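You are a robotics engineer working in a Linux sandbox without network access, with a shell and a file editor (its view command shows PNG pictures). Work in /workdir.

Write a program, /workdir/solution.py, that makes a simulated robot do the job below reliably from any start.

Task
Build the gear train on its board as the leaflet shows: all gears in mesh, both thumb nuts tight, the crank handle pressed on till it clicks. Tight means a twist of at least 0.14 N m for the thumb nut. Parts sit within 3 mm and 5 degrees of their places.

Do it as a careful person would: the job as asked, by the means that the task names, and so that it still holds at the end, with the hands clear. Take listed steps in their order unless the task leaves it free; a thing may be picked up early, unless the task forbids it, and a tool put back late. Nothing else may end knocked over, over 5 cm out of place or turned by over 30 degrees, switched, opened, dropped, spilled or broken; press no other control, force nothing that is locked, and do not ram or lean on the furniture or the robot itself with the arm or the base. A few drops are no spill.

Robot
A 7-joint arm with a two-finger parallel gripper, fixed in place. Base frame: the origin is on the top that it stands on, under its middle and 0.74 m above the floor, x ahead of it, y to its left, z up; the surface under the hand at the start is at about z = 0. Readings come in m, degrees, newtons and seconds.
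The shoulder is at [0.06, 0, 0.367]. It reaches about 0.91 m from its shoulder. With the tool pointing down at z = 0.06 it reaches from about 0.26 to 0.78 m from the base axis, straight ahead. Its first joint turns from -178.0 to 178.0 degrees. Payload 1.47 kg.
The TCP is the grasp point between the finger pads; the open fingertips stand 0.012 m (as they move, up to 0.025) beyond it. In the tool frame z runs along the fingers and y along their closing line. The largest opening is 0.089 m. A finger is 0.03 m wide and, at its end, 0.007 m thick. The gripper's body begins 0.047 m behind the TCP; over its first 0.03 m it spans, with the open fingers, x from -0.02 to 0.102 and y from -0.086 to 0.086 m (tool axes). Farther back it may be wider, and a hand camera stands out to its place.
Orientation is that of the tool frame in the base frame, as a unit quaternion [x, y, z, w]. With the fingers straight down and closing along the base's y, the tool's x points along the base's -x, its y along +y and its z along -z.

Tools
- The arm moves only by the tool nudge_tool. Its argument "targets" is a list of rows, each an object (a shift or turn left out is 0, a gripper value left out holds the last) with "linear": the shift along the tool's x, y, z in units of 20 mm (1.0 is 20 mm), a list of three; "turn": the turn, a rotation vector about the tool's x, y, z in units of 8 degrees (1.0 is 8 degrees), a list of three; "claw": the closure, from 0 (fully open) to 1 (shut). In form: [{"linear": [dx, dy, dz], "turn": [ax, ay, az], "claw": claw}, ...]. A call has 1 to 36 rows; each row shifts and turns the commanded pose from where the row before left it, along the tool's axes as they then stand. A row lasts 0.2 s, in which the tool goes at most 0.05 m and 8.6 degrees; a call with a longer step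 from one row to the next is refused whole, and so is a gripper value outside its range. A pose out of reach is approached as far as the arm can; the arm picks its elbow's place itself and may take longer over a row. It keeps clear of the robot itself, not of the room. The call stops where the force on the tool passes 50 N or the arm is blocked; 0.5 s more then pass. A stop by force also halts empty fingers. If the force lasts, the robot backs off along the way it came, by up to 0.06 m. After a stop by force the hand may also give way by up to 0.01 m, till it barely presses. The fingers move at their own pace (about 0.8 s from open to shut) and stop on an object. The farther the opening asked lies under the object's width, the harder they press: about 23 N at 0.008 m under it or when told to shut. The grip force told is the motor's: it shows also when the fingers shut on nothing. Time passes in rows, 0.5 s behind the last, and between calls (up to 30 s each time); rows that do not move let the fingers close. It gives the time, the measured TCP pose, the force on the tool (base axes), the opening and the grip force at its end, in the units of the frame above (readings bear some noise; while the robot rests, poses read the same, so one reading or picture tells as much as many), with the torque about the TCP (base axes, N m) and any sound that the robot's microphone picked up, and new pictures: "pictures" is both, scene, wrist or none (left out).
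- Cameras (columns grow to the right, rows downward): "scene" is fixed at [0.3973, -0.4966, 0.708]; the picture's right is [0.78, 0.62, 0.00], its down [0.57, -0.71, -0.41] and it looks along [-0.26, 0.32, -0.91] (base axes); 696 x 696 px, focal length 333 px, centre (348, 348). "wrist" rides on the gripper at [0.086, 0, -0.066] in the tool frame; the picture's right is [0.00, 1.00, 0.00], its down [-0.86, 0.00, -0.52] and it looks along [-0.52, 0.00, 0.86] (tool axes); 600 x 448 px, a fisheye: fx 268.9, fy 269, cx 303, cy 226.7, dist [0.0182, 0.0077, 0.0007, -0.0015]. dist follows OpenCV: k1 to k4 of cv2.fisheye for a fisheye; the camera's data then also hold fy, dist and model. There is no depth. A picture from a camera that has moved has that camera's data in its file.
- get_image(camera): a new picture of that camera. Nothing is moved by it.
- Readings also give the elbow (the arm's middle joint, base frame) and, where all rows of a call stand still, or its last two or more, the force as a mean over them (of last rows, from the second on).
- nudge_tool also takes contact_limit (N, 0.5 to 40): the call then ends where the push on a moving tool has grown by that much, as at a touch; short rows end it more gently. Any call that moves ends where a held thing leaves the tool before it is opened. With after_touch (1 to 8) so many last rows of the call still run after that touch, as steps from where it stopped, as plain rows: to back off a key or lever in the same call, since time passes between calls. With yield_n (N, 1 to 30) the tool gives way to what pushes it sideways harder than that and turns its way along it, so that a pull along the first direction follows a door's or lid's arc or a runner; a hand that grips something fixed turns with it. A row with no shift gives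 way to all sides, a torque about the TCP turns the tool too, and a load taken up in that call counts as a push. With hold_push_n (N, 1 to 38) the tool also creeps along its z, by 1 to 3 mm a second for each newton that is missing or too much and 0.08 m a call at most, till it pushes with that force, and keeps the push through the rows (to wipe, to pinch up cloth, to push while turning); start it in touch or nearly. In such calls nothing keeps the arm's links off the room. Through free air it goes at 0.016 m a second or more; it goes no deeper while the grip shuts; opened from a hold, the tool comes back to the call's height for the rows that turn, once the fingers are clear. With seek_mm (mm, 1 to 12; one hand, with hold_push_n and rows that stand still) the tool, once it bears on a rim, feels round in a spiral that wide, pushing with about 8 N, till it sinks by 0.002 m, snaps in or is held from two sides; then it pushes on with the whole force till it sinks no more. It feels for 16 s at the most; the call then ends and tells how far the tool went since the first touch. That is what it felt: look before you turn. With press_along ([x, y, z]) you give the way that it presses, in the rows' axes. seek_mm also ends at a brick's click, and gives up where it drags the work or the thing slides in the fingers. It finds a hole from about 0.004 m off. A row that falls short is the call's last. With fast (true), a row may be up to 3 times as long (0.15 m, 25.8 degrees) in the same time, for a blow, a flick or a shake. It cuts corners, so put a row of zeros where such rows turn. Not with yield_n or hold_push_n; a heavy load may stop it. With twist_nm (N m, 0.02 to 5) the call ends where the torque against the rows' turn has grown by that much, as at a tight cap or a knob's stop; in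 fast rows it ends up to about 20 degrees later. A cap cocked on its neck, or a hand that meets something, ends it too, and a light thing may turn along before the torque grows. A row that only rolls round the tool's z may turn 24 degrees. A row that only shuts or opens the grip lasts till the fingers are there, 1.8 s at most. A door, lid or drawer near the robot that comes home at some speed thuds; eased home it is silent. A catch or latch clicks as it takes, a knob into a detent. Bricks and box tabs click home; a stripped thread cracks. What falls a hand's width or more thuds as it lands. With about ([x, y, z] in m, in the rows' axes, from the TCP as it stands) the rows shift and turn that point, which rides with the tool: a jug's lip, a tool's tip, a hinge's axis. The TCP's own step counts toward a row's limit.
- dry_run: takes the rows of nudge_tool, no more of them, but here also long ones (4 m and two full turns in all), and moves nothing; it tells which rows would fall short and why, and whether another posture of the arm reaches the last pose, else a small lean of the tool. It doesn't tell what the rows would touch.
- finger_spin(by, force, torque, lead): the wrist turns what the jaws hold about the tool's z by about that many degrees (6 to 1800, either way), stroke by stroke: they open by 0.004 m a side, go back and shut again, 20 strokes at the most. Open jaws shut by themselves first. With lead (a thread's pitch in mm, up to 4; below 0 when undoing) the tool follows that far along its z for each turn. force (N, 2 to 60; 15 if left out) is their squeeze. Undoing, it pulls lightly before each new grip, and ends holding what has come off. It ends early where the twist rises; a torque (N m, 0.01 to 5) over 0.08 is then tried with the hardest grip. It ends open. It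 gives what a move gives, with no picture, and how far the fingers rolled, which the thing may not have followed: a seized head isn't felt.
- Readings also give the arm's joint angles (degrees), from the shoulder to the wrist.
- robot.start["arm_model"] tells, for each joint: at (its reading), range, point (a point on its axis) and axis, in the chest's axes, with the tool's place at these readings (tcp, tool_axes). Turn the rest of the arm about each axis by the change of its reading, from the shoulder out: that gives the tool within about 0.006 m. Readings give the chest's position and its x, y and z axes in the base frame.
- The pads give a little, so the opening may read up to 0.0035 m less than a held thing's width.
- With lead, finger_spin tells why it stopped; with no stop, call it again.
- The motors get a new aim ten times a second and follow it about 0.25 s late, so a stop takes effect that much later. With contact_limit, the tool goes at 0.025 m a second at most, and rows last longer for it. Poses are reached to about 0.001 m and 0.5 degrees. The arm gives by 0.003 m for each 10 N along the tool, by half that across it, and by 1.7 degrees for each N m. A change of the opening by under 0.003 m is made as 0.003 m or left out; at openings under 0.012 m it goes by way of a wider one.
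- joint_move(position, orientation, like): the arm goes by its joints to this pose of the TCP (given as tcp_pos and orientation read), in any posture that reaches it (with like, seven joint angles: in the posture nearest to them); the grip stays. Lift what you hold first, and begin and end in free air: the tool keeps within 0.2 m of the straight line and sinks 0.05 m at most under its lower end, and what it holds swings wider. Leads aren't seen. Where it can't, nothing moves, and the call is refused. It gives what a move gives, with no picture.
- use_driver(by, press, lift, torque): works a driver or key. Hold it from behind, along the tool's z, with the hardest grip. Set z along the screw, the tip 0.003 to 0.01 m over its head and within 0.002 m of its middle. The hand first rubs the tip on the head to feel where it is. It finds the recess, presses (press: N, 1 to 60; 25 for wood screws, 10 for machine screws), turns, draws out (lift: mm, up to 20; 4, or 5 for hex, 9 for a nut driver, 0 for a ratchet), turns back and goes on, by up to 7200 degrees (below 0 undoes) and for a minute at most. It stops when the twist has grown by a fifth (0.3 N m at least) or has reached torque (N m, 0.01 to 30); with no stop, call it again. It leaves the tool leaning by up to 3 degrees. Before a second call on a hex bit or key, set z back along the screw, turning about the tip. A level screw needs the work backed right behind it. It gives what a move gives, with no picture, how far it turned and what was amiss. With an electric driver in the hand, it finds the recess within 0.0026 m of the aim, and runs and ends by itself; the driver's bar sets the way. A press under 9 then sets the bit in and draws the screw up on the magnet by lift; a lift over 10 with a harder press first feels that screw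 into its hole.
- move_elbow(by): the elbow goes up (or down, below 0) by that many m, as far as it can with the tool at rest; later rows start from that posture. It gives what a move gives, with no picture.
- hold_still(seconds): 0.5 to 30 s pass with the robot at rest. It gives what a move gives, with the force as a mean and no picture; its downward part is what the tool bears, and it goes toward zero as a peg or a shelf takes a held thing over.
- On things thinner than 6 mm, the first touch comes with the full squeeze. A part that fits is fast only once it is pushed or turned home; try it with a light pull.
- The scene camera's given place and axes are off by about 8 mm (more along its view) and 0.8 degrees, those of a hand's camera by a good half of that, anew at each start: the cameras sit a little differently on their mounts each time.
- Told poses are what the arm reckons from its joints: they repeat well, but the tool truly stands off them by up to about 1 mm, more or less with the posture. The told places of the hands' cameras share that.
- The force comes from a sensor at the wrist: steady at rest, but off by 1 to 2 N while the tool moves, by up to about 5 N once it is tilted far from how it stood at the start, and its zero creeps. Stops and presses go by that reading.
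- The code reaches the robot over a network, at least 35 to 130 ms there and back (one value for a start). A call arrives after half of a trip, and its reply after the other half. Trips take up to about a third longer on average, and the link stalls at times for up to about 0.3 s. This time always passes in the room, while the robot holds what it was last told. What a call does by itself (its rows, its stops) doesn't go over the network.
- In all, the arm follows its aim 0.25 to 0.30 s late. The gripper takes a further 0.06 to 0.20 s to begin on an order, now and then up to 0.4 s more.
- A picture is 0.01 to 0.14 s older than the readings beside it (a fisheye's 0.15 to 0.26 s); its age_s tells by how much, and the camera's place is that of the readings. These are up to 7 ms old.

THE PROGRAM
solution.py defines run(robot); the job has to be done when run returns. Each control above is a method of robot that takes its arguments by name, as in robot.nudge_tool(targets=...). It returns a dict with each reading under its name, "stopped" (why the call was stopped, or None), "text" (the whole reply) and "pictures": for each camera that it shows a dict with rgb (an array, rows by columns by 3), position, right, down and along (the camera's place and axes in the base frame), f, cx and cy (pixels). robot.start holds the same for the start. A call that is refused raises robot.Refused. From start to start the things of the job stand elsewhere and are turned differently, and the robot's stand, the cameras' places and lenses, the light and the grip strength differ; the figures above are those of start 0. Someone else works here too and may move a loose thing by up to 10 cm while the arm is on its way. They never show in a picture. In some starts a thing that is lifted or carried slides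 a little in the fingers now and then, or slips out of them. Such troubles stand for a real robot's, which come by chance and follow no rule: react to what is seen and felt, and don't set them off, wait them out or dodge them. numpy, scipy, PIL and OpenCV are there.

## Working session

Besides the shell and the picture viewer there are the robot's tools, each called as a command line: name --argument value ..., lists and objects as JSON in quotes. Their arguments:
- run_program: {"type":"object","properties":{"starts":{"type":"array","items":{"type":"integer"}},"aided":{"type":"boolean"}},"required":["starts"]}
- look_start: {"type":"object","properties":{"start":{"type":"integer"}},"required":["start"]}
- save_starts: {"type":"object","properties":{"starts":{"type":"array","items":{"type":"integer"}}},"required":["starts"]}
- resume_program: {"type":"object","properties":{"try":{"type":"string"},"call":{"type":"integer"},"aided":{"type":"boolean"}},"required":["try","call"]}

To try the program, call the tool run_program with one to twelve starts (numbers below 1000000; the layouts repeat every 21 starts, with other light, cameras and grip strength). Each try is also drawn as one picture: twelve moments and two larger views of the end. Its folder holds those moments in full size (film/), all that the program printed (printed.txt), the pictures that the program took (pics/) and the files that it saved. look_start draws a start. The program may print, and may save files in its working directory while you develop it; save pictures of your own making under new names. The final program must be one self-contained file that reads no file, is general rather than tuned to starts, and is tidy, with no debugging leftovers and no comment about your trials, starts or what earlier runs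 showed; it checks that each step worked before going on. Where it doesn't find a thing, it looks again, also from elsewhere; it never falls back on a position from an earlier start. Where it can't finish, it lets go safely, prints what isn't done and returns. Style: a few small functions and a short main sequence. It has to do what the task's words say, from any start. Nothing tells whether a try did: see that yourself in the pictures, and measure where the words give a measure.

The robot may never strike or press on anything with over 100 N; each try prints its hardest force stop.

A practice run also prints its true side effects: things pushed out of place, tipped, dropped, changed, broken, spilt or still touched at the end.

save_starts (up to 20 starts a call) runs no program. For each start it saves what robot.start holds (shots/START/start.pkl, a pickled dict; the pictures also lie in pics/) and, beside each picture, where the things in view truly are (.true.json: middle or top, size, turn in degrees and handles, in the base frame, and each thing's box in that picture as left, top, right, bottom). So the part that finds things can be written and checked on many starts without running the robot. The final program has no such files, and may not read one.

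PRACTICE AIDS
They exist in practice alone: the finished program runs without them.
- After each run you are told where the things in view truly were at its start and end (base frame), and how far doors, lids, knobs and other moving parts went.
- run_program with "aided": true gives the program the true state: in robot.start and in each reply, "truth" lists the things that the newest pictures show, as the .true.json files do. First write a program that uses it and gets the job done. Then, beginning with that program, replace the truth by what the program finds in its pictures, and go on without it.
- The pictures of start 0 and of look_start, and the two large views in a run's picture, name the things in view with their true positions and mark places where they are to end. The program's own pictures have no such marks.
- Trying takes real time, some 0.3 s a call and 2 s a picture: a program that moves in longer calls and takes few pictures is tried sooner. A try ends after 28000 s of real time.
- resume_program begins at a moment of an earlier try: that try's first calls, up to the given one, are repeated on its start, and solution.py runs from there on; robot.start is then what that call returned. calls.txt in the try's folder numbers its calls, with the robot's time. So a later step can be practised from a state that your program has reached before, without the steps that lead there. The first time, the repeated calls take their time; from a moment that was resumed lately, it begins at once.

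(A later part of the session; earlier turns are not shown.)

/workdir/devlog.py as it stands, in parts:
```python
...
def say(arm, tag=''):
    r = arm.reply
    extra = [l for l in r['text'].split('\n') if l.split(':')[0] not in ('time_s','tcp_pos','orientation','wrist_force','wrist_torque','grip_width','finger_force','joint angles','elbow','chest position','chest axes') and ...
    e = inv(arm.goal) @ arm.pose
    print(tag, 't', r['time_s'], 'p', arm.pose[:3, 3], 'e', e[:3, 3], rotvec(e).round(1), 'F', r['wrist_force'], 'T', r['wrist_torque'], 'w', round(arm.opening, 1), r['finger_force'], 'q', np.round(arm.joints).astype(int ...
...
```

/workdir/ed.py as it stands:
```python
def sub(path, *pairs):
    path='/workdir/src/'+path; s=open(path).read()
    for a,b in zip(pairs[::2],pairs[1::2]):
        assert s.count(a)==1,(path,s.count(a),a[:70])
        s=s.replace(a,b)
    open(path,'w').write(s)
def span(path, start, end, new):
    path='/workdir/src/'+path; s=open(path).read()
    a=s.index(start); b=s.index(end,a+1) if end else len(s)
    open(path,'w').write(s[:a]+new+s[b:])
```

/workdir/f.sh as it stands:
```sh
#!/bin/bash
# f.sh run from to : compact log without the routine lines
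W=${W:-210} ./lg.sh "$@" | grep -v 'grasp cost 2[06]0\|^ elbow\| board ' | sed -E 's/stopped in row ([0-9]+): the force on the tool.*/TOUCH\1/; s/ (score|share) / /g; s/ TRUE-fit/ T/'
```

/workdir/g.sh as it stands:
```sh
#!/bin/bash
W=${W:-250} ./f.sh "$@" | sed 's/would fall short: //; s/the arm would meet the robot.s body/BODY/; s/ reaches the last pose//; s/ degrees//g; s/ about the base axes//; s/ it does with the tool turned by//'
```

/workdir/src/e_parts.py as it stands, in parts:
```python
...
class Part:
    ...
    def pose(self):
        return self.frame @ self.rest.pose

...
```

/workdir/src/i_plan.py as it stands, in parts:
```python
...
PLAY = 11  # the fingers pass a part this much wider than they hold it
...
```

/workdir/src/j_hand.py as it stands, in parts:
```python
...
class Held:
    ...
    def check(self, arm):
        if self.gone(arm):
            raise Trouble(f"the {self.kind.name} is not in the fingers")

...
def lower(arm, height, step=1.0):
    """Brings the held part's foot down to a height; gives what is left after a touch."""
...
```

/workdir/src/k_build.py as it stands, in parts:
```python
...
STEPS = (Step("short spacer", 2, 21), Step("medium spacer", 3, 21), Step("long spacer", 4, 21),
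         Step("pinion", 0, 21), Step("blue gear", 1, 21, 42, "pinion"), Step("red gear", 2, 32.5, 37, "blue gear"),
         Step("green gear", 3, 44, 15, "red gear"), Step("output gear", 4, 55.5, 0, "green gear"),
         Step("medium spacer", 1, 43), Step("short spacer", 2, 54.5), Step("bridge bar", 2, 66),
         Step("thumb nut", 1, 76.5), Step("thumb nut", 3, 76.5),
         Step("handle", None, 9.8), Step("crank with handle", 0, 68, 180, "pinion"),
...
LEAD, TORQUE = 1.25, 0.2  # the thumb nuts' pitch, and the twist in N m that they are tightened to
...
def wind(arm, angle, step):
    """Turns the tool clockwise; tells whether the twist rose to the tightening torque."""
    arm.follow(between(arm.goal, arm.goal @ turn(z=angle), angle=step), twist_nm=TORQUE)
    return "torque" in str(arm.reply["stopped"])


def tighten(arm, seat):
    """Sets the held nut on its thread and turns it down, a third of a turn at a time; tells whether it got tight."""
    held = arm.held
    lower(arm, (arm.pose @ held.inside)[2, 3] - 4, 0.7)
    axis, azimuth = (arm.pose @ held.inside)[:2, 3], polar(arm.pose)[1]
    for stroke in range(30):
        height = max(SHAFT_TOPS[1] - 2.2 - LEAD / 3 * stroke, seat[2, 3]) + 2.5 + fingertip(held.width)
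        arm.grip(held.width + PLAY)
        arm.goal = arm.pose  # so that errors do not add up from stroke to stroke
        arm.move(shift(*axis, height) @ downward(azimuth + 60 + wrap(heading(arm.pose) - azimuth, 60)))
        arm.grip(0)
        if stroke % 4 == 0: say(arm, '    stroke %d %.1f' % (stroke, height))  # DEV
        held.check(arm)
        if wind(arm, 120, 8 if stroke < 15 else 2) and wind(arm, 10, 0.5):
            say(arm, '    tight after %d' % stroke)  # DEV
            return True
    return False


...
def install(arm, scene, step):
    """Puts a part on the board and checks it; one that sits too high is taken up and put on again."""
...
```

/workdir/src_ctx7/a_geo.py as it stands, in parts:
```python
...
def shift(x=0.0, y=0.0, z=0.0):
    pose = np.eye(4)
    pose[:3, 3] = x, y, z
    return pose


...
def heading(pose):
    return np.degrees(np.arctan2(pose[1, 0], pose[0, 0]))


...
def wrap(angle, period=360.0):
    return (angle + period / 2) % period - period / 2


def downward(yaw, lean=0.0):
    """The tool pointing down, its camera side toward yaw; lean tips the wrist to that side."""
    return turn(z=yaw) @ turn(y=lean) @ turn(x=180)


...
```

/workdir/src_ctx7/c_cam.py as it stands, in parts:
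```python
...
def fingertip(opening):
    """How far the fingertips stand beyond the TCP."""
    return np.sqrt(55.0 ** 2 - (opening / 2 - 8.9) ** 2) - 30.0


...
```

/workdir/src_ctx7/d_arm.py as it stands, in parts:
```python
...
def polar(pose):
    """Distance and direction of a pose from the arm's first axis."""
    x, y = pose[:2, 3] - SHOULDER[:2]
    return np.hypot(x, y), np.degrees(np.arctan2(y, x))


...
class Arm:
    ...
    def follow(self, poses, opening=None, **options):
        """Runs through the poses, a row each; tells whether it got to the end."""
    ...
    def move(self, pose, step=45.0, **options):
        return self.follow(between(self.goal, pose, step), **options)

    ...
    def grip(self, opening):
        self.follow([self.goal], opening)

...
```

```bash
cd /workdir; grep -n "def tighten" -A 22 src_ctx7/k_build.py; grep -n "def wind" -A 6 src_ctx7/k_build.py; cat devlog.py; ls runs/036_start25 | head -20; grep -n "" runs/036_start25/calls.txt | sed -n 1,5p
```

```text
132:def tighten(arm, seat):
133-    """Sets the held nut on its thread and turns it down, a third of a turn at a time; tells whether it got tight."""
134-    held = arm.held
135-    lower(arm, (arm.pose @ held.inside)[2, 3] - 4, 0.7)
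136-    axis, azimuth = (arm.pose @ held.inside)[:2, 3], polar(arm.pose)[1]
137-    heights = (arm.pose[2, 3] - 0.7 - LEAD / 3 * np.arange(24)).clip(seat[2, 3] + 2.5 + fingertip(held.width))
138-    for stroke, height in enumerate(heights):
139-        arm.grip(held.width + PLAY)
140-        arm.move(shift(*axis, height) @ downward(azimuth + 60 + wrap(heading(arm.pose) - azimuth, 60)))
141-        arm.grip(0)
142-        held.check(arm)
143-        if wind(arm, 120, 8 if stroke < 15 else 2) and wind(arm, 10, 0.5):
144-            say(arm, '    tight after %d' % stroke)  # DEV
145-            return True
146-    return False
147-
148-
149-def take_straight(arm, scene, step, part):
150-    """Picks up a part so that it can go straight to its place; tells whether there is a way to do that."""
151-    goals, depth = seats(scene, step)
152-    leans = [0] if step.name == "thumb nut" else [lean for lean in LEANS if abs(lean) <= 35]
153-    return take(arm, Planner(scene), part, part.rest.holds[:1], goals, depth + 12, max(depth - 9, 0), leans)
154-
126:def wind(arm, angle, step):
127-    """Turns the tool clockwise; tells whether the twist rose to the tightening torque."""
128-    arm.follow(between(arm.goal, arm.goal @ turn(z=angle), angle=step), twist_nm=TORQUE)
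129-    return "torque" in str(arm.reply["stopped"])
130-
131-
132-def tighten(arm, seat):


# ---------------------------------------------------------------- DEV ONLY
import json as _json, time as _time
from PIL import Image as _Image
np.set_printoptions(precision=2, suppress=True, linewidth=200)
def say(arm, tag=''):
    r = arm.reply
    extra = [l for l in r['text'].split('\n') if l.split(':')[0] not in ('time_s','tcp_pos','orientation','wrist_force','wrist_torque','grip_width','finger_force','joint angles','elbow','chest position','chest axes') and not l.startswith('joints allow') and 'picture' not in l]
    e = inv(arm.goal) @ arm.pose
    print(tag, 't', r['time_s'], 'p', arm.pose[:3, 3], 'e', e[:3, 3], rotvec(e).round(1), 'F', r['wrist_force'], 'T', r['wrist_torque'], 'w', round(arm.opening, 1), r['finger_force'], 'q', np.round(arm.joints).astype(int).tolist(), '|', ' / '.join(extra))
_N=[0]
def keep(view, tag, what=None):
    c = {k: (v.tolist() if hasattr(v, 'tolist') else v) for k, v in view.lens.items() if k != 'rgb'}
    _N[0]+=1; name='x_%03d_%s'%(_N[0],tag)
    _Image.fromarray(view.lens['rgb']).save(name+'.png')
    if view.tool is not None:
        c['tcp'] = (view.tool[:3, 3] / 1000).tolist(); c['quat'] = Rotation.from_matrix(view.tool[:3, :3]).as_quat().tolist(); c['grip'] = view.opening / 1000
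    if isinstance(what, Part): what=(what.kind.name, what.pose)
    if what: c['what']=[what[0]]+[p.tolist() for p in what[1:]]
    c['pose'] = view.pose.tolist()
    _json.dump(c, open(name+'.json', 'w'))
    if what: print('      ->',name)
def dev_start(robot):
    import sys
    global _out,_robot
    class _R: last_truth=None
    _robot=_R(); _read=Arm.read
    def read(self,reply):
        if reply.get('truth'): _robot.last_truth=reply['truth']
        _read(self,reply)
    Arm.read=read
    _out=sys.stdout; sys.stdout=open('log.txt','w',buffering=1)
def dev_state(arm, scene):
    import pickle
    _N[0]+=0
    pickle.dump(dict(t=arm.reply['time_s'],mount=arm.mount,board=scene.board,leaflets=scene.leaflets,wood=scene.wood,bare=np.packbits(scene.bare),loose=[(p.kind.name,p.frame,p.lying,p.score) for p in scene.loose],built=[(p.kind.name,p.frame) for p in scene.built]),open('state_%04d.pkl'%arm.reply['time_s'],'wb'))
def dev_end(arm, scene):
    import sys
    sys.stdout.flush(); sys.stdout=_out
    L=open('log.txt').read().split('\n')
    print('built',len(scene.built),'|',' | '.join(l[:70] for l in L if l.startswith(('Setback','Not done')))[:600])
def dev_truth(view, kind, pose):
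    T=_robot.last_truth
    if not T: return ''
    T=T['things'] if isinstance(T,dict) else T
    c=apply(pose,kind.shape.middle)
    t=min(T,key=lambda t:norm(np.multiply(t['centre'],1000)-c))
    return 'TRUE-fit %s tilt %s/%.0f'%((view.tool[:3,:3].T@(np.multiply(t['centre'],1000)-c)).round(1),t['tilt'],tilt(pose))
def dev_search(arm, scene, kind, near):
    import pickle
    T=_robot.last_truth; T=T and (T['things'] if isinstance(T,dict) else T)
    pickle.dump(dict(n=_N[0],kind=kind.name,near=near,truth=T,handle_on=scene.handle_on,mount=arm.mount,board=scene.board,leaflets=scene.leaflets,wood=scene.wood,bare=np.packbits(scene.bare),loose=[(p.kind.name,p.frame,p.lying,p.score) for p in scene.loose],built=[(p.kind.name,p.frame) for p in scene.built]),open('search_%03d.pkl'%_N[0],'wb'))
calls.txt
film
film.png
log.txt
pics
printed.txt
search_077.pkl
solution.py
state_0140.pkl
state_0160.pkl
state_0200.pkl
state_0260.pkl
state_0311.pkl
state_0356.pkl
state_0402.pkl
state_0445.pkl
state_0498.pkl
state_0537.pkl
state_0588.pkl
state_0625.pkl
1:1 0.5 s dry_run
2:2 4.1 s nudge_tool
3:3 5.1 s nudge_tool
4:4 5.2 s dry_run
5:5 8.5 s nudge_tool
```

```bash
cd /workdir; ./g.sh 036_start42 'STEP thumb nut 1 0' 'XXXX' | cut -c1-200 | head -150
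```

```text
STEP thumb nut 1 0 t 590.5
 located thumb nut 0 0.75 0.88 [190.81 -357.87 6.99] -17.163012244112696 x_054_near
 grasp cost 1 (0, -7, 25.5)
 gripped t 604.9 p [191.2 -357.7 28.] F [-0.2, 0.8, 0.1] w 25.9 27.8 q [-62, 28, -5, 144, 17, 8, -6] 
 in hand [0.79 0.7 0.66 0.31 0.65 0.35 0.63 0.34] [-0.07 0.2 -0.04] [-0.06 0.12 0.4] T [0.4 0.6 -0.4] tilt 0/0 x_055_held
 lowered to 86.5, left 0.8 t 615.8 p [260.3 -97.5 115.3] F [-0.5, 0.7, 0.1] w 25.9 27.8 q [-26, -17, 0, 178, 2, 19, 2] | 
DROPPED t 618.0 p [260.2 -97.4 115.2] F [0.0, 1.2, 0.7] w 25.9 28.2 q [-26, -17, 0, 178, 2, 19, 2] 
 lowered to 83.3, left 3.9 t 619.5 p [260.2 -97.4 115.2] F [-0.3, 0.9, 0.5] w 25.9 27.7 q [-26, -17, 0, 178, 2, 19, 2] | TOUCH4
 stroke 0 114.2 t 624.1 p [259.9 -97. 114.9] F [-0.8, 1.2, 1.7] w 25.9 27.1 q [-18, -17, -13, 178, -11, 19, -50] 
 stroke 4 112.5 t 664.5 p [260.3 -97. 112.6] F [-1.6, 1.6, 2.1] w 25.9 27.5 q [-16, -16, -15, 178, -14, 18, -48] 
 stroke 8 110.8 t 706.1 p [260. -97. 112.8] F [0.7, 0.8, 0.1] w 25.9 28.0 q [-14, -16, -18, 178, -16, 18, -47] 
 stroke 12 109.2 t 746.2 p [260.2 -97. 110.2] F [-0.3, 1.1, 2.1] w 25.9 28.0 q [-14, -16, -19, 178, -17, 16, -46] 
 stroke 16 107.5 t 798.9 p [259.9 -97.1 108.3] F [0.2, 0.4, 0.2] w 25.9 28.1 q [-13, -14, -19, 178, -17, 16, -46] 
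 tight after 17 t 833.6 p [260. -97.5 106.6] F [-0.7, 1.2, 0.7] w 25.9 28.1 q [-30, -13, 6, 178, 4, 15, 54] | stopped in row 4: the torque grew by the amount asked; the commanded pose is now the measu
 inspected thumb nut 0.82 [0.01 0.02 0.22] yaw 126.0 T [0.4 -0.3 -0.3] tilt 0/0 x_056_seat
STEP thumb nut 3 0 t 841.8
 located thumb nut 0 0.82 0.85 [343.68 -465.51 7.01] 5.314909442639121 x_057_near
 grasp cost 2 (0, 4, 25.5)
 gripped t 856.7 p [343.9 -465.1 26.9] F [-0.8, 0.4, 0.2] w 25.9 28.2 q [-46, 45, -12, 108, 17, 30, -15] 
 in hand [0.82 0.79 0.74 0.76 0.75 0.75 0.22 0.25] [0.03 -0.18 0.04] [-0.06 0.12 -0.11] T [-0.1 -0. -0.5] tilt 0/0 x_058_held
 lowered to 86.5, left 1.1 t 867.3 p [259.4 -203.1 114.5] F [-0.2, 0.5, 0.6] w 25.9 28.0 q [-31, -4, -16, 166, -5, 19, -12] | TOUCH5
DROPPED t 870.1 p [259.3 -202. 114.5] F [0.9, 2.9, 0.4] w 25.9 27.6 q [-31, -4, -16, 166, -4, 19, -12] 
 lowered to 83.6, left 4.0 t 871.6 p [259.3 -202. 114.5] F [0.1, 1.2, 0.0] w 25.9 28.0 q [-31, -4, -16, 166, -5, 19, -12] | TOUCH4
 stroke 0 114.2 t 876.2 p [259.9 -202.4 114.9] F [0.8, -1.6, 0.4] w 25.9 27.6 q [-25, -5, -22, 167, -6, 18, -71] 
 stroke 4 112.5 t 916.7 p [259.4 -202.5 112.4] F [2.2, -6.3, -0.1] w 26.9 27.9 q [-22, -4, -25, 167, -7, 17, -71] 
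 stroke 8 110.8 t 956.5 p [259.3 -202.6 111.4] F [2.1, -5.8, 0.0] w 26.2 28.0 q [-20, -4, -27, 166, -6, 17, -71] 
 stroke 12 109.2 t 997.0 p [259.6 -202.7 109.1] F [2.1, -6.1, 0.1] w 26.2 27.8 q [-19, -3, -28, 166, -6, 17, -71] 
 stroke 16 107.5 t 1046.8 p [260. -202.7 107.6] F [2.5, -5.9, -0.2] w 26.2 27.3 q [-19, -3, -28, 166, -5, 16, -72] 
 tight after 17 t 1082.8 p [259.8 -201.9 107.6] F [-0.4, 0.4, 0.3] w 25.9 28.4 q [-26, -3, -20, 166, -3, 16, 41] | stopped in row 4: the torque grew by the amount asked; the commanded pose is now the 
 inspected thumb nut 0.74 [0.02 0.03 0.02] yaw 126.7 T [0.2 0.7 -0.5] tilt 0/0 x_059_seat
STEP handle None 0 t 1092.0
 located crank 0 0.81 0.75 [160.81 -637.94 10.5] -139.09628032325742 x_060_near
 pressing cost 3.3342413773569035
 located handle 1 0.80 0.83 [373.09 -374.01 8.5] 52.32429228785284 x_061_near x_062_hole
 hole 0 1.0499337
 grasp cost 72 (35, 101, 17)
 gripped t 1119.4 p [383.8 -359.3 31.6] F [-0.6, 0.3, 0.0] w 16.8 27.8 q [-31, 40, -7, 118, -57, 38, -39] 
 lowered to -0.3, left 1.9 t 1131.4 p [270.4 -386.5 31.5] F [-1.8, 1.3, 3.8] w 16.8 28.1 q [-157, 91, 51, 127, -163, 8, 50] | 
 located handle 0 0.69 0.85 [289.51 -398.63 12.84] 0.0 x_063_near
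 hole 25.7 1.0100279
 grasp cost 0 (0, 0, 17)
 gripped t 1151.8 p [289.6 -398.6 36.8] F [-0.2, 0.7, -0.1] w 16.8 28.1 q [-79, 35, 16, 128, -28, 21, 21] 
 in hand [0.65 0.6 0.64 0.67 0.62 0.31 0.53 0.32] [-0.19 -0.04 1.13] [-0.03 2.07 -0.03] T [1. 0.2 -1.4] tilt 0/2 x_064_held
 crank 0.78 [0.04 0.41 -0.01] T [-0. -0.1 -0.5] tilt 0/0 x_065_crank
 lowered to 13.8, left 0.7 t 1163.9 p [149.3 -649.4 52.5] F [-0.4, 0.6, -0.2] w 16.8 27.5 q [-93, 61, 17, 72, -21, 51, -22] | 
DROPPED t 1166.5 p [149.7 -649.3 52.2] F [-0.6, 0.7, 0.1] w 16.8 27.7 q [-93, 61, 17, 72, -21, 52, -22] 
 lowered to 15.8, left -1.6 t 1166.5 p [149.7 -649.3 52.2] F [-0.6, 0.7, 0.1] w 16.8 27.7 q [-93, 61, 17, 72, -21, 52, -22] 
 lowered to 11.8, left 2.2 t 1167.8 p [149.5 -649.8 52.] F [0.0, 1.1, 2.8] w 16.8 27.7 q [-93, 61, 17, 72, -21, 52, -22] | 
 located crank with handle 0 0.82 0.81 [160.69 -638.18 17.78] -139.3315211277427 x_066_near
 pressing cost 3.284037431720869
 HEARD 'snap' t 1190.0 p [148.8 -654.5 59.9] F [-0.9, 4.1, 20.1] w 0.0 21.8 q [-91, 59, 13, 75, -15, 47, -40] | heard: snap
 pressed 24 t 1190.0 p [148.8 -654.5 59.9] F [-0.9, 4.1, 20.1] w 0.0 21.8 q [-91, 59, 13, 75, -15, 47, -40] | heard: snap
STEP crank with handle 0 0 t 1193.0
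 inspected pinion 0.67 [0. 0.02 -0.51] yaw 61.4 T [0.4 0.2 -0.6] tilt 0/0 x_067_seat
 located crank with handle 0 0.83 0.78 [160.63 -638.12 17.78] -138.292543679439 x_068_near
 grasp cost 22 (10, -58, 25)
 gripped t 1220.2 p [169.5 -629.6 29.] F [-0.4, 0.5, 0.3] w 24.8 28.0 q [-64, 57, -17, 87, 8, 33, 59] 
 in hand [0.62 0.52 0.5 0.17 0.32 0.21 0.31 0.26] [0.41 -0.61 0.13] [0.27 -0.25 -1.31] T [-2.5 0.8 6.1] tilt 0/0 x_069_held
 lowered to 71.5, left 5.4 t 1236.6 p [260. -45.3 106.] F [-0.7, 0.8, 0.8] w 24.8 27.9 q [-15, -15, 0, 178, 29, 22, -133] | TOUCH8
 in hand [0.62 0.55 0.52 0.27 0.21 0.21 0.27 0.27] [0.42 0.27 -0.08] [-0.03 0.08 0.62] T [-2.3 0.1 6.] tilt 0/0 x_070_held
DROPPED t 1245.9 p [260.1 -44.8 110.5] F [-0.4, 0.5, -0.1] w 0.0 22.7 q [-16, -17, 0, 178, 26, 24, -131] 
 slipped over the shaft t 1245.9 p [260.1 -44.8 110.5] F [-0.4, 0.5, -0.1] w 0.0 22.7 q [-16, -17, 0, 178, 26, 24, -131] 
 inspected crank with handle 0.33 [0. 0. -0.26] yaw 176.1 T [2.8 12. 35.4] tilt 0/0 x_071_seat
 inspected crank with handle 0.26 [0.03 -0. 0.18] yaw 179.5 T [4.2 -9.5 36.5] tilt 0/0 x_072_seat
 inspected crank with handle 0.21 [-0. -0.03 3.55] yaw 175.5 T [15.3 0.4 38.2] tilt 0/0 x_073_seat
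Setback: the crank with handle is not in its place
 t 1267.6 p [259. -23.3 176.5] F [-0.1, 0.6, -0.2] w 88.9 0.0 q [-4, -45, -10, 180, -4, 46, 81] 
STEP crank with handle 0 1 t 1267.6
 searched crank with handle 0.81 [261.92 -39. 51.87] tilt 39 T [-5.3 -2. 3.4] tilt 0/39
 level [0.4 0.38 0.37 0.36] free 0.41
 resting 0 [260.77 -42.09 29.79] tilt 41
 grasp cost 15 (31, 80, 25)
 gripped t 1313.6 p [265. -23.6 52.1] F [-1.6, 2.6, 2.6] w 25.2 28.0 q [3, 13, 6, 163, -63, 33, -3] 
 lowered to -0.3, left 19.2 t 1321.4 p [458.2 230.3 48.2] F [-0.8, 0.7, -0.1] w 24.8 27.8 q [22, 30, 4, 137, -21, 4, 17] | TOUCH7
 searched crank with handle 0.83 [403.67 215.18 18.73] tilt 44 T [-0.9 -3.3 5.8] tilt 102/44
 level [0.43 0.42 0.4 0.39] free 0.35
 resting 0 [417.83 229.24 13.56] tilt 44
 grasp cost 18 (34, 15, 25)
 gripped t 1361.0 p [403.1 218.7 36.3] F [0.2, -1.0, 3.9] w 31.8 27.6 q [54, 45, -20, 155, -6, -53, 5] 
Setback: the crank with handle is not in the fingers
 t 1362.2 p [400.6 218.2 46.9] F [-0.8, 0.8, -0.6] w 31.8 27.7 q [55, 42, -20, 157, -6, -51, 4] | 
 lowered to -0.3, left 16.2 t 1369.6 p [447.9 251.3 44.8] F [0.0, 0.6, 0.4] w 31.5 27.7 q [34, 35, -2, 119, 2, 35, 1] | TOUCH10
STEP crank with handle 0 2 t 1372.2
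 searched crank with handle 0.74 [268.18 91.26 16.98] tilt 2 T [0.5 1.1 5.9] tilt 0/2
 level [0.87 0.81 0.74 0.45] free 0.81
 inspected pinion 0.23 [0.02 -0.01 -1.06] yaw 90.3 T [-0.2 52.1 -6.3] tilt 0/0 x_083_seat
 inspected pinion 0.22 [-0.01 -0.06 1.82] yaw 51.9 T [17.7 -49.1 -1.7] tilt 0/0 x_084_seat
 inspected pinion 0.18 [-0.04 -0.01 -0.48] yaw 30.7 T [49. -0.5 -18.8] tilt 0/0 x_085_seat
 located crank with handle 0 0.86 0.75 [268.39 92.25 17.77] 76.56756518106288 x_086_near
 grasp cost 22 (10, 55, 25)
 gripped t 1435.2 p [265.8 80.3 28.2] F [-0.3, 0.7, 0.2] w 24.5 27.8 q [38, 20, -8, 160, 122, 12, -168] 
 unwind [37. 15.8 -6.1 161.9 116.6 10.1 -161.9] True
 in hand [0.6 0.54 0.54 0.32 0.31 0.19 0.32 0.3] [0.44 -0.1 -0.08] [0.1 -0.11 0.33] T [-2.2 -0. 6.7] tilt 0/0 x_087_held
 lowered to 71.5, left -0.2 t 1454.3 p [260.8 -45.5 99.4] F [-0.4, 0.6, -0.1] w 24.5 27.9 q [8, -14, -31, 178, 7, 18, -120] | 
 lowered to 72.0, left -0.7 t 1454.3 p [260.8 -45.5 99.4] F [-0.4, 0.6, -0.1] w 24.5 27.9 q [8, -14, -31, 178, 7, 18, -120] | 
 lowered to 68.0, left 0.4 t 1455.7 p [260.3 -45.2 96.5] F [-0.2, 0.5, -0.4] w 24.5 27.7 q [10, -13, -33, 178, 9, 17, -122] | 
 inspected crank with handle 0.26 [0.01 -0.02 -1.76] yaw 175.8 T [1.5 -20. 42.] tilt 7/0 x_088_seat
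 inspected crank with handle 0.21 [-0. -0.01 -0.45] yaw -174.7 T [-16.2 15.5 42.1] tilt 7/0 x_089_seat
 inspected crank with handle 0.22 [0.04 -0.01 8.84] yaw -174.2 T [-15.3 0.2 54.2] tilt 7/0 x_090_seat
STEP pointer 4 0 t 1477.2
 inspected output gear 0.70 [-0.21 0.06 -0.03] yaw -11.7 T [0.1 0.4 -0.5] tilt 0/0 x_091_seat
 located pointer 0 0.79 0.80 [407.84 -451.17 4.79] 86.79621188750858 x_092_near
 grasp cost 12 (0, -40, 25)
 gripped t 1501.7 p [407.4 -463.8 26.7] F [-0.3, 0.6, -0.2] w 24.5 27.6 q [-35, 51, -20, 98, 28, 36, 22] 
 in hand [0.72 0.67 0.66 0.66 0.69 0.65 0.67 0.64] [0.95 -0.26 0.45] [0.05 -0.35 0.34] T [0.4 0.5 -0.9] tilt 0/1 x_093_held
DROPPED t 1516.7 p [262.4 -257.7 113.7] F [2.2, 1.6, 8.8] w 0.0 21.9 q [-50, 2, -2, 158, 2, 19, -132] 
 slipped over the shaft t 1516.7 p [262.4 -257.7 113.7] F [2.2, 1.6, 8.8] w 0.0 21.9 q [-50, 2, -2, 158, 2, 19, -132] 
 inspected pointer 0.47 [-0.01 -0. 11.25] yaw -18.5 T [-14.9 -7.5 11.9] tilt 90/0 x_094_seat
 inspected pointer 0.24 [-0. -0.02 -2.14] yaw -11.1 T [-2.3 11.9 3.3] tilt 0/0 x_095_seat
 inspected pointer 0.33 [-0.02 0.02 0.49] yaw -13.2 T [-11.2 -3. 6.8] tilt 0/0 x_096_seat
Setback: the pointer is not in its place
 t 1538.7 p [257.4 -257.5 164.] F [-0.2, 0.4, -0.4] w 88.9 0.1 q [-58, -6, 4, 154, 6, 37, 31] 
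STEP pointer 4 1 t 1538.7
 searched pointer 0.84 [240.18 -258.44 73.46] tilt 92 T [-0.5 0.3 0.5] tilt 90/92
 level [0.4 0.39 0.39 0.39] free 0.72
 resting 0 [240.02 -246.09 77.12] tilt 90
Setback: the pointer cannot be grasped where it is
 t 1556.4 p [245.1 -274.2 164.9] F [-0.3, 0.5, -0.4] w 88.9 0.1 q [-55, -8, -3, 157, 9, 31, 88] 
STEP pointer 4 2 t 1556.4
 searched pointer 0.87 [240.1 -258.18 73.06] tilt 87 T [-0.6 0.5 0.1] tilt 90/87
 level [0.4 0.39 0.39 0.39] free 0.72
 resting 0 [248.73 -250.35 76.69] tilt 90
 grasp cost 79 (57, 8, 49)
 gripped t 1603.0 p [215.1 -249.3 79.8] F [-1.2, 0.5, -0.3] w 47.9 27.5 q [-70, 22, -20, 162, 105, 65, -158] 
 unwind [-69.7 18.2 -20.4 163.2 102.7 63.2 -155.6] True
 lowered to -0.3, left 1.2 t 1617.3 p [240.4 -432.8 31.7] F [0.0, 1.2, 4.9] w 47.9 27.3 q [-55, 56, -14, 86, 8, 74, -11] | 
 searched pointer 0.59 [237.11 -425.52 8.54] tilt 17 T [-0.6 1.2 3.6] tilt 0/17
 level [0.87 0.6 0.57 0.4] free 0.84
 inspected output gear 0.72 [0.05 0.07 -0.42] yaw -1.7 T [0.1 0.1 -0.9] tilt 0/0 x_106_seat
 located pointer 0 0.81 0.82 [235.63 -427.09 4.79] -148.05491360034208 x_107_near
 grasp cost 9 (0, -82, 25)
 gripped t 1666.1 p [246.3 -420.4 26.4] F [-0.4, 0.3, -0.2] w 24.5 28.1 q [-44, 37, -19, 127, 33, 21, 58] 
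 in hand [0.73 0.67 0.59 0.63 0.59 0.63 0.62 0.62] [-0.68 0.39 -0.15] [-0.13 -0.11 0.08] T [0.5 -0.3 -0.5] tilt 0/0 x_108_held
 lowered to 71.5, left -0.6 t 1678.3 p [260.1 -255.5 97.2] F [-0.3, 0.6, 0.0] w 24.5 28.3 q [-26, 6, -24, 158, 8, 16, 35] | 
 lowered to 71.5, left -0.6 t 1678.3 p [260.1 -255.5 97.2] F [-0.3, 0.6, 0.0] w 24.5 28.3 q [-26, 6, -24, 158, 8, 16, 35] | 
 lowered to 67.5, left 0.5 t 1679.8 p [260.2 -255. 94.3] F [-0.5, 0.8, 1.9] w 24.5 27.8 q [-26, 7, -23, 158, 9, 15, 34] | 
 inspected pointer 0.90 [0.04 0.03 0.32] yaw 0.3 T [0.1 -0.2 -0.4] tilt 0/0 x_109_seat
The gear train is built.
```

```bash
cd /workdir; cat mkexp.py; cat lg.sh; grep -n " 707.3 s\| 706\.\| 707\." runs/036_start25/calls.txt; grep "stroke\|tight" runs/036_start25/log.txt | cut -c1-250 | head -8; grep "tight" runs/034_start10[0-3]/log.txt | cut -c1-250
```

```text
# mkexp.py state.pkl body.py : solution.py = src + devlog + embedded state + body (defines exp(arm,scene))
import sys,pickle,base64,zlib,glob
s=open(sys.argv[1],'rb').read()
src=''.join(open(f).read() for f in sorted(glob.glob('/workdir/src/*.py')))+open('/workdir/devlog.py').read()
src+='''
import pickle,base64,zlib
_S=pickle.loads(zlib.decompress(base64.b64decode(%r)))
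def T(arm,*names):
    arm.look()
    th=_robot.last_truth; th=th['things'] if isinstance(th,dict) else th
    print('   TRUTH',[(t['name'],t['centre'],t['yaw'],t['tilt'],t['foot_top_z']) for t in th if any(n in t['name'] for n in names)])
def run(robot):
    dev_start(robot)
    import sys; sys.stdout=_out
    s=_S; arm=Arm(robot); arm.mount=s['mount']
    sc=Scene(s['board'],s['wood']); sc.bare=np.unpackbits(s['bare'])[:sc.bare.size].reshape(sc.SIZE).astype(bool)
    sc.loose=[Part(KINDS[n],f,l,c) for n,f,l,c in s['loose']]; sc.built=[Part(KINDS[n],f) for n,f in s['built']]; sc.leaflets=s['leaflets']
    sys.stdout=open('log.txt','w',buffering=1)
    try: exp(arm,sc)
    finally: sys.stdout=_out
'''%base64.b64encode(zlib.compress(s))
open('/workdir/solution.py','w').write(src+open(sys.argv[2]).read())
#!/bin/bash
# lg.sh run [from-pattern] [to-pattern]: compact log
sed -E 's/ e \[[^]]*\] \[[^]]*\]//; s/ T \[[^]]*\]//; s/\| mean force: \[[^]]*\]( \/)?//; s/ +/ /g; s/\[ /[/g; s/ \]/]/g' runs/$1/log.txt | awk '/^ -> /{printf " %s",$2; next}{printf "\n%s",$0}' | sed -n "/${2:-.}/,/${3:-\$^}/p" | cut -c1-${W:-190}
441:441 707.3 s nudge_tool
442:442 707.4 s dry_run
    stroke 0 114.2 t 738.0 p [ 261.2 -146.9  114.3] e [ 0.4   0.24 -0.13] [-0.1  0.2  0.3] F [0.8, -0.9, -0.3] T [-0.08, 0.05, -0.02] w 26.0 28.3 q [-33, -11, -4, 174, -2, 17, -66] | mean force: [0.59, -0.43, 0.04]
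    stroke 4 112.5 t 782.2 p [ 266.2 -144.3  112.6] e [ 6.03  0.53 -0.1 ] [ 0.5  0.6 -0.3] F [5.9, -9.2, -0.5] T [-0.13, 0.0, 0.04] w 26.4 27.7 q [-22, -10, -16, 173, -7, 17, -62] | mean force: [4.37, -7.21, -0.95]
    stroke 8 110.8 t 832.9 p [ 262.6 -146.5  111.1] e [ 1.89  0.25 -0.27] [-0.4  0.4 -0.1] F [1.1, -2.4, -0.1] T [-0.1, 0.02, 0.0] w 26.0 28.1 q [-21, -10, -18, 173, -11, 16, -48] | mean force: [0.64, -1.57, 0.14]
    stroke 12 109.2 t 876.5 p [ 265.5 -145.8  110.9] e [ 4.86  0.54 -1.73] [-0.   0.9 -0.2] F [1.1, -10.9, 0.0] T [-0.18, 0.03, 0.04] w 26.0 27.9 q [-18, -10, -22, 173, -10, 16, -49] | mean force: [1.89, -8.56, -0.57]
    stroke 16 107.5 t 932.4 p [ 266.  -145.5  107.4] e [5.43 0.4  0.1 ] [-0.1  0.6 -0.6] F [4.8, -11.3, -0.1] T [-0.14, -0.04, 0.02] w 26.0 27.6 q [-16, -9, -23, 173, -11, 15, -48] | mean force: [3.9, -9.19, -1.11]
    stroke 20 105.8 t 1021.7 p [ 266.3 -145.4  106.2] e [ 5.75  0.39 -0.37] [ 0.2  0.8 -0.7] F [3.4, -12.1, -0.5] T [-0.15, 0.02, 0.06] w 26.0 27.5 q [-15, -8, -24, 173, -10, 14, -49] | mean force: [2.64, -8.93, -0.9]
    stroke 24 104.2 t 1108.5 p [ 267.4 -145.1  107.3] e [ 6.89  0.48 -3.13] [ 0.3  0.5 -0.7] F [1.4, -15.1, -0.2] T [-0.17, 0.03, 0.07] w 26.4 27.8 q [-15, -8, -24, 172, -10, 15, -48] | mean force: [0.73, -11.76, -0.67]
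    stroke 28 103.9 t 1200.6 p [ 266.5 -145.2  106.1] e [ 6.    0.31 -2.23] [-0.2  0.5 -0.1] F [3.3, -12.9, -0.1] T [-0.16, 0.01, 0.05] w 26.0 27.6 q [-15, -8, -24, 173, -12, 14, -47] | mean force: [2.34, -9.07, -1.08]
runs/034_start100/log.txt:    tight after 17 t 843.4 p [259.4 -96.  111.3] e [0. 0. 0.] [ 0. -0.  0.] F [0.6, -0.2, -0.1] T [0.05, 0.1, 0.01] w 26.4 28.3 q [-29, -16, 6, 179, 7, 17, 52] | stopped in row 4: the torque grew by the amount asked; the com
runs/034_start100/log.txt:    tight after 17 t 1118.7 p [ 259.8 -202.   110.8] e [0. 0. 0.] [0. 0. 0.] F [0.4, -0.8, -0.7] T [0.09, -0.02, -0.06] w 26.0 28.3 q [-28, -4, -19, 167, -4, 17, 41] | stopped in row 4: the torque grew by the amount asked; t
runs/034_start101/log.txt:    tight after 17 t 877.6 p [259.9 -96.9 111.5] e [0. 0. 0.] [ 0. -0.  0.] F [-0.2, 0.1, -0.5] T [0.01, -0.09, -0.02] w 26.0 25.8 q [-29, -15, 5, 178, 6, 17, 56] | stopped in row 4: the torque grew by the amount asked; the 
runs/034_start101/log.txt:    tight after 17 t 1126.6 p [ 260.3 -202.7  111.3] e [-0.  0.  0.] [-0. -0. -0.] F [-1.0, 0.8, -0.1] T [-0.04, -0.13, -0.02] w 26.0 25.7 q [-27, -4, -19, 166, -4, 18, 41] | stopped in row 4: the torque grew by the amount a
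runs/034_start102/log.txt:    tight after 17 t 877.4 p [358.9   9.7 111.7] e [ 0. -0. -0.] [-0. -0. -0.] F [0.5, -0.2, -0.2] T [0.07, 0.1, -0.02] w 25.9 27.9 q [0, -1, 2, 164, 0, 18, 41] | stopped in row 5: the torque grew by the amount asked; the co
runs/034_start102/log.txt:    tight after 17 t 1144.0 p [433.1 -64.9 111.9] e [0. 0. 0.] [-0.  0. -0.] F [1.0, 0.6, 0.0] T [0.01, 0.15, -0.01] w 25.9 28.1 q [-1, 10, -8, 148, 4, 23, 26] | stopped in row 4: the torque grew by the amount asked; the com
runs/034_start103/log.txt:    tight after 17 t 899.6 p [ 210.5 -199.1  112. ] e [ 0. -0.  0.] [ 0. -0. -0.] F [-0.1, 0.7, 0.7] T [-0.07, -0.04, -0.01] w 25.9 23.7 q [-42, -10, -14, 173, -9, 17, 35] | stopped in row 4: the torque grew by the amount as
runs/034_start103/log.txt:    tight after 17 t 1139.9 p [ 210.2 -304.9  110.5] e [0. 0. 0.] [-0.  0.  0.] F [0.3, 0.4, 0.6] T [-0.06, 0.05, 0.03] w 25.9 23.9 q [-29, 6, -32, 156, 8, 19, 14] | stopped in row 4: the torque grew by the amount asked; the
```

```bash
cd /workdir; cat > e13.py <<'EOF'
def tighten(arm, seat):
    held = arm.held
    lower(arm, (arm.pose @ held.inside)[2, 3] - 4, 0.7)
    axis, azimuth = (arm.pose @ held.inside)[:2, 3], polar(arm.pose)[1]
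    heights = (arm.pose[2, 3] - 0.7 - LEAD / 3 * np.arange(7)).clip(seat[2, 3] + 2.5 + fingertip(held.width))
    for stroke, height in enumerate(heights):
        arm.grip(held.width + PLAY); say(arm,'open')
        arm.move(shift(*axis, height) @ downward(azimuth + 60 + wrap(heading(arm.pose) - azimuth, 60))); say(arm,'back %.1f'%height)
        arm.grip(0); say(arm,'shut')
        held.check(arm)
        r=wind(arm, 120, 8 if stroke < 15 else 2); say(arm,'wound')
    raise SystemExit
def exp(arm,sc):
    try: install(arm,sc,STEPS[11])
    except SystemExit: pass
EOF
python mkexp.py runs/036_start25/state_0707.pkl e13.py
```

```text
(no output)
```

resume_program --try "036_start25" --call 441 --aided true

```text
start 25: the program ran to its end; ended at 803 s after 47 calls; force stops 0; side effects: gt nut is still touched; picture: runs/037_start25/film.png
truly, at the start (base frame, m): drive pinion middle [0.372, -0.066, 0.029], turned -37.0 degrees; double gear middle [0.463, 0.185, 0.011], turned 167.0 degrees; double gear middle [0.215, 0.096, 0.011], turned -50.0 degrees; double gear middle [0.169, 0.222, 0.011], turned -58.0 degrees; output gear middle [0.401, 0.032, 0.012], turned -130.0 degrees; short spacer middle [0.281, -0.398, 0.006], turned -172.0 degrees; short spacer middle [0.194, -0.53, 0.006], turned -98.0 degrees; medium spacer middle [0.403, -0.428, 0.012], turned -76.0 degrees; medium spacer middle [0.198, -0.667, 0.012], turned -79.0 degrees; long spacer middle [0.154, -0.265, 0.017], turned 5.0 degrees; bridge bar middle [0.406, -0.234, 0.005], turned -54.0 degrees; hand crank middle [0.007, -0.277, 0.011], turned -172.0 degrees; output pointer middle [0.222, -0.739, 0.005], turned -71.0 degrees; thumb nut middle [0.348, -0.46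, 0.007], turned -26.0 degrees; thumb nut middle [0.413, -0.334, 0.007], turned 130.0 degrees; crank handle middle [0.212, -0.43, 0.009], turned -90.0 degrees
truly, at the end (base frame, m): drive pinion middle [0.26, -0.095, 0.05], turned -31.0 degrees; double gear middle [0.26, -0.147, 0.032], turned 73.0 degrees; double gear middle [0.26, -0.2, 0.043], turned -173.0 degrees; double gear middle [0.26, -0.253, 0.055], turned -135.0 degrees; output gear middle [0.26, -0.305, 0.068], turned 150.0 degrees; medium spacer middle [0.26, -0.147, 0.055], turned -50.0 degrees; bridge bar middle [0.26, -0.2, 0.071], turned -90.0 degrees; hand crank middle [0.007, -0.277, 0.011], turned -172.0 degrees; output pointer middle [0.222, -0.739, 0.005], turned -71.0 degrees; thumb nut middle [0.348, -0.46, 0.007], turned -26.0 degrees; thumb nut middle [0.26, -0.147, 0.089], turned 31.0 degrees; crank handle middle [0.212, -0.43, 0.009], turned -90.0 degrees; gear train leaflet middle [0.577, -0.213, 0.133], turned -91.0 degrees
```

```bash
cd /workdir; sed -E 's/ +/ /g; s/\[ /[/g; s/ \]/]/g' runs/037_start25/log.txt | cut -c1-260 | tail -32
```

```text
 -> x_002_held
 board 0.57 [-0.44 -0.2 -0.31]
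 lowered to 86.5, left 0.4 t 732.7 p [259.6 -147.3 114.3] e [-1.16 -0.04 -0.05] [-0.1 -0.2 0.2] F [0.2, 0.0, -0.3] T [-0.03, 0.05, -0.01] w 26.0 28.0 q [-43, -11, 8, 174, 5, 18, -9] | 
 lowered to 82.9, left 1.6 t 734.1 p [260. -147.3 111.9] e [0. -0. 0.] [-0. 0. -0.] F [0.4, 0.8, 0.3] T [-0.02, 0.02, -0.01] w 26.0 28.2 q [-43, -10, 8, 174, 5, 17, -9] | stopped in row 4: the force on the tool changed by as much as was asked; the commanded po
open t 735.2 p [260. -147.3 111.9] e [0. -0. 0.] [-0. -0.1 -0.] F [-0.1, -0.1, -0.2] T [0.0, 0.0, -0.01] w 35.9 0.0 q [-43, -10, 8, 174, 5, 17, -9] | mean force: [0.1, 0.1, -0.15]
back 111.2 t 737.4 p [260.4 -147.4 111.5] e [-0.21 0.38 -0.3] [-0.3 -0.1 -0.4] F [0.5, 0.0, 0.1] T [-0.03, 0.1, -0.01] w 35.9 0.1 q [-34, -10, -4, 174, -3, 16, -64] | 
shut t 738.6 p [260.5 -147.5 111.6] e [-0.17 0.52 -0.4] [-0.3 -0.1 -0.4] F [0.3, -0.7, 0.6] T [0.0, 0.07, -0.01] w 26.0 28.5 q [-34, -10, -4, 174, -3, 16, -64] | mean force: [0.35, -0.43, 0.22]
wound t 742.2 p [260.4 -147.7 111.1] e [0.73 -0.01 0.1] [0.1 -0.1 0.] F [0.6, 0.6, -0.2] T [-0.09, 0.1, -0.01] w 26.0 27.8 q [-49, -10, 16, 173, 10, 17, 47] | 
open t 743.3 p [260.4 -147.7 111.] e [0.73 -0.01 0.2] [0.1 -0.1 -0.2] F [0.5, 0.2, 0.0] T [-0.06, 0.09, -0.02] w 35.9 0.0 q [-49, -10, 16, 173, 10, 17, 47] | mean force: [0.4, 0.36, -0.01]
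back 110.8 t 747.1 p [260.5 -147.3 111.4] e [-0.07 0.34 -0.62] [-0.3 0.1 -0.6] F [0.3, 0.0, -0.2] T [-0.03, 0.07, -0.02] w 35.9 0.0 q [-34, -10, -3, 174, -2, 16, -65] | 
shut t 748.3 p [260.5 -147.5 111.2] e [-0.17 0.52 -0.42] [-0.3 0.1 -0.] F [0.3, -1.1, 0.0] T [-0.02, 0.04, -0.02] w 26.0 27.8 q [-34, -10, -3, 174, -2, 16, -65] | mean force: [0.26, -0.52, 0.05]
wound t 751.9 p [260.4 -147.7 110.8] e [0.73 -0.01 -0.02] [-0. 0.2 -0.1] F [-0.1, 0.0, -0.1] T [0.01, 0.03, -0.01] w 26.0 27.6 q [-50, -10, 17, 173, 10, 16, 47] | 
open t 753.0 p [260.5 -147.7 110.7] e [0.73 -0.11 0.08] [-0. 0.2 -0.1] F [0.0, 0.1, -0.2] T [-0.04, 0.02, -0.02] w 35.9 0.1 q [-50, -10, 17, 173, 10, 16, 47] | mean force: [0.03, 0.1, -0.13]
back 110.4 t 756.8 p [260.3 -147.2 110.9] e [-0.2 0.16 -0.53] [-0.3 0.2 -0.4] F [0.1, 0.0, -0.2] T [-0.03, 0.04, -0.02] w 35.9 0.2 q [-30, -10, -7, 174, -5, 16, -64] | 
shut t 758.0 p [260.5 -147.4 111.] e [-0.12 0.43 -0.63] [-0.4 0.1 -0.3] F [0.2, -0.6, 0.4] T [-0.04, 0.02, -0.02] w 26.0 28.3 q [-30, -10, -7, 174, -5, 16, -64] | mean force: [0.21, -0.43, 0.19]
wound t 761.6 p [260.3 -147.7 110.6] e [0.73 0.09 -0.23] [0.2 0.3 -0.2] F [2.8, -3.8, 0.1] T [-0.03, 0.06, 0.01] w 26.0 28.1 q [-50, -10, 18, 174, 11, 16, 46] | 
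open t 763.4 p [260.3 -147.7 110.6] e [0.73 0.09 -0.23] [0.3 0.3 -0.1] F [0.4, -0.3, -0.3] T [0.01, 0.08, -0.01] w 35.9 0.1 q [-50, -10, 18, 174, 11, 16, 46] | mean force: [0.43, -0.34, -0.02]
back 110.0 t 767.2 p [260.3 -147.5 110.9] e [-0.35 0.42 -0.95] [-0.3 0.1 -0.6] F [0.3, 0.1, -0.2] T [-0.05, 0.07, -0.01] w 35.9 0.0 q [-31, -10, -6, 174, -4, 16, -64] | 
shut t 768.5 p [260.3 -147.6 110.9] e [-0.4 0.5 -0.95] [-0.3 0.1 -0.7] F [1.0, 0.0, -0.1] T [-0.09, 0.1, -0.02] w 26.0 27.9 q [-31, -10, -6, 174, -4, 16, -64] | mean force: [0.54, 0.2, 0.39]
wound t 772.9 p [260.4 -147.5 110.6] e [0.53 -0.01 -0.65] [0.2 0. -0.5] F [0.2, 0.3, -0.2] T [-0.03, 0.06, -0.03] w 26.0 28.0 q [-47, -10, 14, 174, 9, 16, 47] | 
open t 774.7 p [260.4 -147.6 111.6] e [0.63 -0.01 -1.65] [0.2 0. -0.5] F [0.3, -0.1, 0.0] T [-0.01, 0.07, -0.01] w 35.9 0.2 q [-47, -10, 14, 174, 9, 16, 47] | mean force: [0.33, -0.06, -0.59]
back 109.5 t 778.5 p [260.3 -147. 111.3] e [-0.09 -0.02 -1.77] [-0.1 -0. -0.5] F [0.2, 0.1, 0.0] T [-0.04, 0.05, -0.02] w 35.9 0.0 q [-31, -10, -6, 174, -4, 16, -65] | 
shut t 779.7 p [260.6 -147.3 111.4] e [0.01 0.39 -1.87] [-0.2 -0.1 -0.5] F [0.9, -1.4, 0.1] T [-0.01, 0.07, -0.01] w 26.0 27.8 q [-32, -10, -6, 174, -4, 16, -65] | mean force: [0.49, -0.75, 0.52]
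wound t 783.5 p [260.7 -148. 110.9] e [1.04 -0.3 -1.37] [-0.1 0.2 -0.] F [2.7, -2.6, 0.2] T [-0.1, 0.27, 0.01] w 26.0 27.7 q [-48, -10, 15, 173, 8, 16, 48] | 
open t 784.5 p [259.6 -146.9 111.] e [-0.07 0.79 -1.47] [-0. 0.2 -0.5] F [0.2, 0.0, -0.1] T [-0.03, 0.05, -0.02] w 35.9 0.1 q [-48, -10, 15, 174, 9, 16, 47] | mean force: [0.65, -0.72, -0.42]
back 109.1 t 788.3 p [260.1 -147. 111.5] e [-0.27 -0.12 -2.38] [-0.3 0.2 -0.4] F [0.4, 0.3, -0.2] T [-0.08, 0.09, -0.02] w 35.9 0.0 q [-32, -10, -6, 174, -3, 16, -66] | 
shut t 789.5 p [260.5 -147.2 111.5] e [-0.03 0.26 -2.38] [-0.4 0.2 -0.4] F [0.8, -0.2, 0.9] T [-0.09, 0.07, -0.01] w 26.0 27.7 q [-32, -10, -6, 174, -3, 16, -66] | mean force: [0.8, -0.17, 0.44]
wound t 793.2 p [260.4 -147.5 111.] e [0.53 0. -1.88] [0.1 0.4 -0.3] F [2.1, -2.8, 0.1] T [-0.04, 0.13, 0.01] w 26.0 27.6 q [-49, -10, 16, 174, 9, 16, 47] | 
open t 794.4 p [259.9 -146.9 110.7] e [-0.08 0.49 -1.58] [0.1 0.1 -0.5] F [0.0, 0.0, -0.1] T [-0.02, 0.02, -0.01] w 35.9 0.1 q [-48, -10, 15, 174, 9, 16, 46] | mean force: [0.77, -0.73, -0.31]
back 108.7 t 798.2 p [260.4 -146.9 110.9] e [0.04 -0.05 -2.2] [-0.3 0. -0.5] F [0.3, 0.6, -0.4] T [-0.11, 0.06, -0.02] w 35.9 0.1 q [-29, -10, -9, 174, -6, 16, -65] | 
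shut t 799.4 p [260.7 -147.4 111.3] e [0.04 0.53 -2.6] [-0.3 0.2 -0.5] F [0.9, -0.9, 0.1] T [-0.08, -0.01, -0.01] w 26.0 28.5 q [-29, -10, -9, 174, -6, 16, -65] | mean force: [0.55, -0.28, 0.07]
wound t 803.0 p [260.4 -147.8 110.9] e [0.83 0.01 -2.2] [-0. 0.5 -0.2] F [3.6, -3.2, 0.1] T [-0.08, 0.12, -0.01] w 26.0 28.1 q [-50, -10, 16, 174, 9, 16, 46] | 
```

```bash
cd /workdir; python - <<'EOF'
from ed import *
sub('k_build.py','''        arm.grip(held.width + PLAY)
        arm.goal = arm.pose  # so that errors do not add up from stroke to stroke
        arm.move(shift(*axis, height) @ downward(azimuth + 60 + wrap(heading(arm.pose) - azimuth, 60)))
        arm.grip(0)
''','''        start = shift(*axis, height) @ downward(azimuth + 60 + wrap(heading(arm.pose) - azimuth, 60))
        arm.grip(held.width + PLAY)
        arm.follow([shift(*(start - arm.goal)[:3, 3]) @ arm.goal, start])  # a small shift needs a row of its own
        arm.grip(0)
''')
sub('k_build.py',"if stroke % 4 == 0: say","if stroke % 3 == 0: say")
EOF
cat > e13.py <<'EOF'
def exp(arm,sc):
    install(arm,sc,STEPS[11])
EOF
python mkexp.py runs/036_start25/state_0707.pkl e13.py
```

```text
(no output)
```

resume_program --try "036_start25" --call 441 --aided true

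```text
start 25: the program ran to its end; ended at 957 s after 100 calls; force stops 0; side effects: none; picture: runs/038_start25/film.png
truly, at the start (base frame, m): drive pinion middle [0.372, -0.066, 0.029], turned -37.0 degrees; double gear middle [0.463, 0.185, 0.011], turned 167.0 degrees; double gear middle [0.215, 0.096, 0.011], turned -50.0 degrees; double gear middle [0.169, 0.222, 0.011], turned -58.0 degrees; output gear middle [0.401, 0.032, 0.012], turned -130.0 degrees; short spacer middle [0.281, -0.398, 0.006], turned -172.0 degrees; short spacer middle [0.194, -0.53, 0.006], turned -98.0 degrees; medium spacer middle [0.403, -0.428, 0.012], turned -76.0 degrees; medium spacer middle [0.198, -0.667, 0.012], turned -79.0 degrees; long spacer middle [0.154, -0.265, 0.017], turned 5.0 degrees; bridge bar middle [0.406, -0.234, 0.005], turned -54.0 degrees; hand crank middle [0.007, -0.277, 0.011], turned -172.0 degrees; output pointer middle [0.222, -0.739, 0.005], turned -71.0 degrees; thumb nut middle [0.348, -0.46, 0.007], turned -26.0 degrees; thumb nut middle [0.413, -0.334, 0.007], turned 130.0 degrees; crank handle middle [0.212, -0.43, 0.009], turned -90.0 degrees
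truly, at the end (base frame, m): drive pinion middle [0.26, -0.095, 0.05], turned -31.0 degrees; double gear middle [0.26, -0.147, 0.032], turned 73.0 degrees; double gear middle [0.26, -0.2, 0.043], turned -173.0 degrees; double gear middle [0.26, -0.253, 0.055], turned -135.0 degrees; output gear middle [0.26, -0.305, 0.068], turned 150.0 degrees; short spacer middle [0.26, -0.2, 0.06], turned -156.0 degrees; medium spacer middle [0.26, -0.147, 0.055], turned -50.0 degrees; bridge bar middle [0.26, -0.2, 0.071], turned -90.0 degrees; hand crank middle [0.007, -0.277, 0.011], turned -172.0 degrees; output pointer middle [0.222, -0.739, 0.005], turned -71.0 degrees; thumb nut middle [0.348, -0.46, 0.007], turned -26.0 degrees; thumb nut middle [0.26, -0.147, 0.084], turned 158.0 degrees; crank handle middle [0.212, -0.43, 0.009], turned -90.0 degrees; gear train leaflet middle [0.577, -0.213, 0.133], turned -91.0 degrees
```

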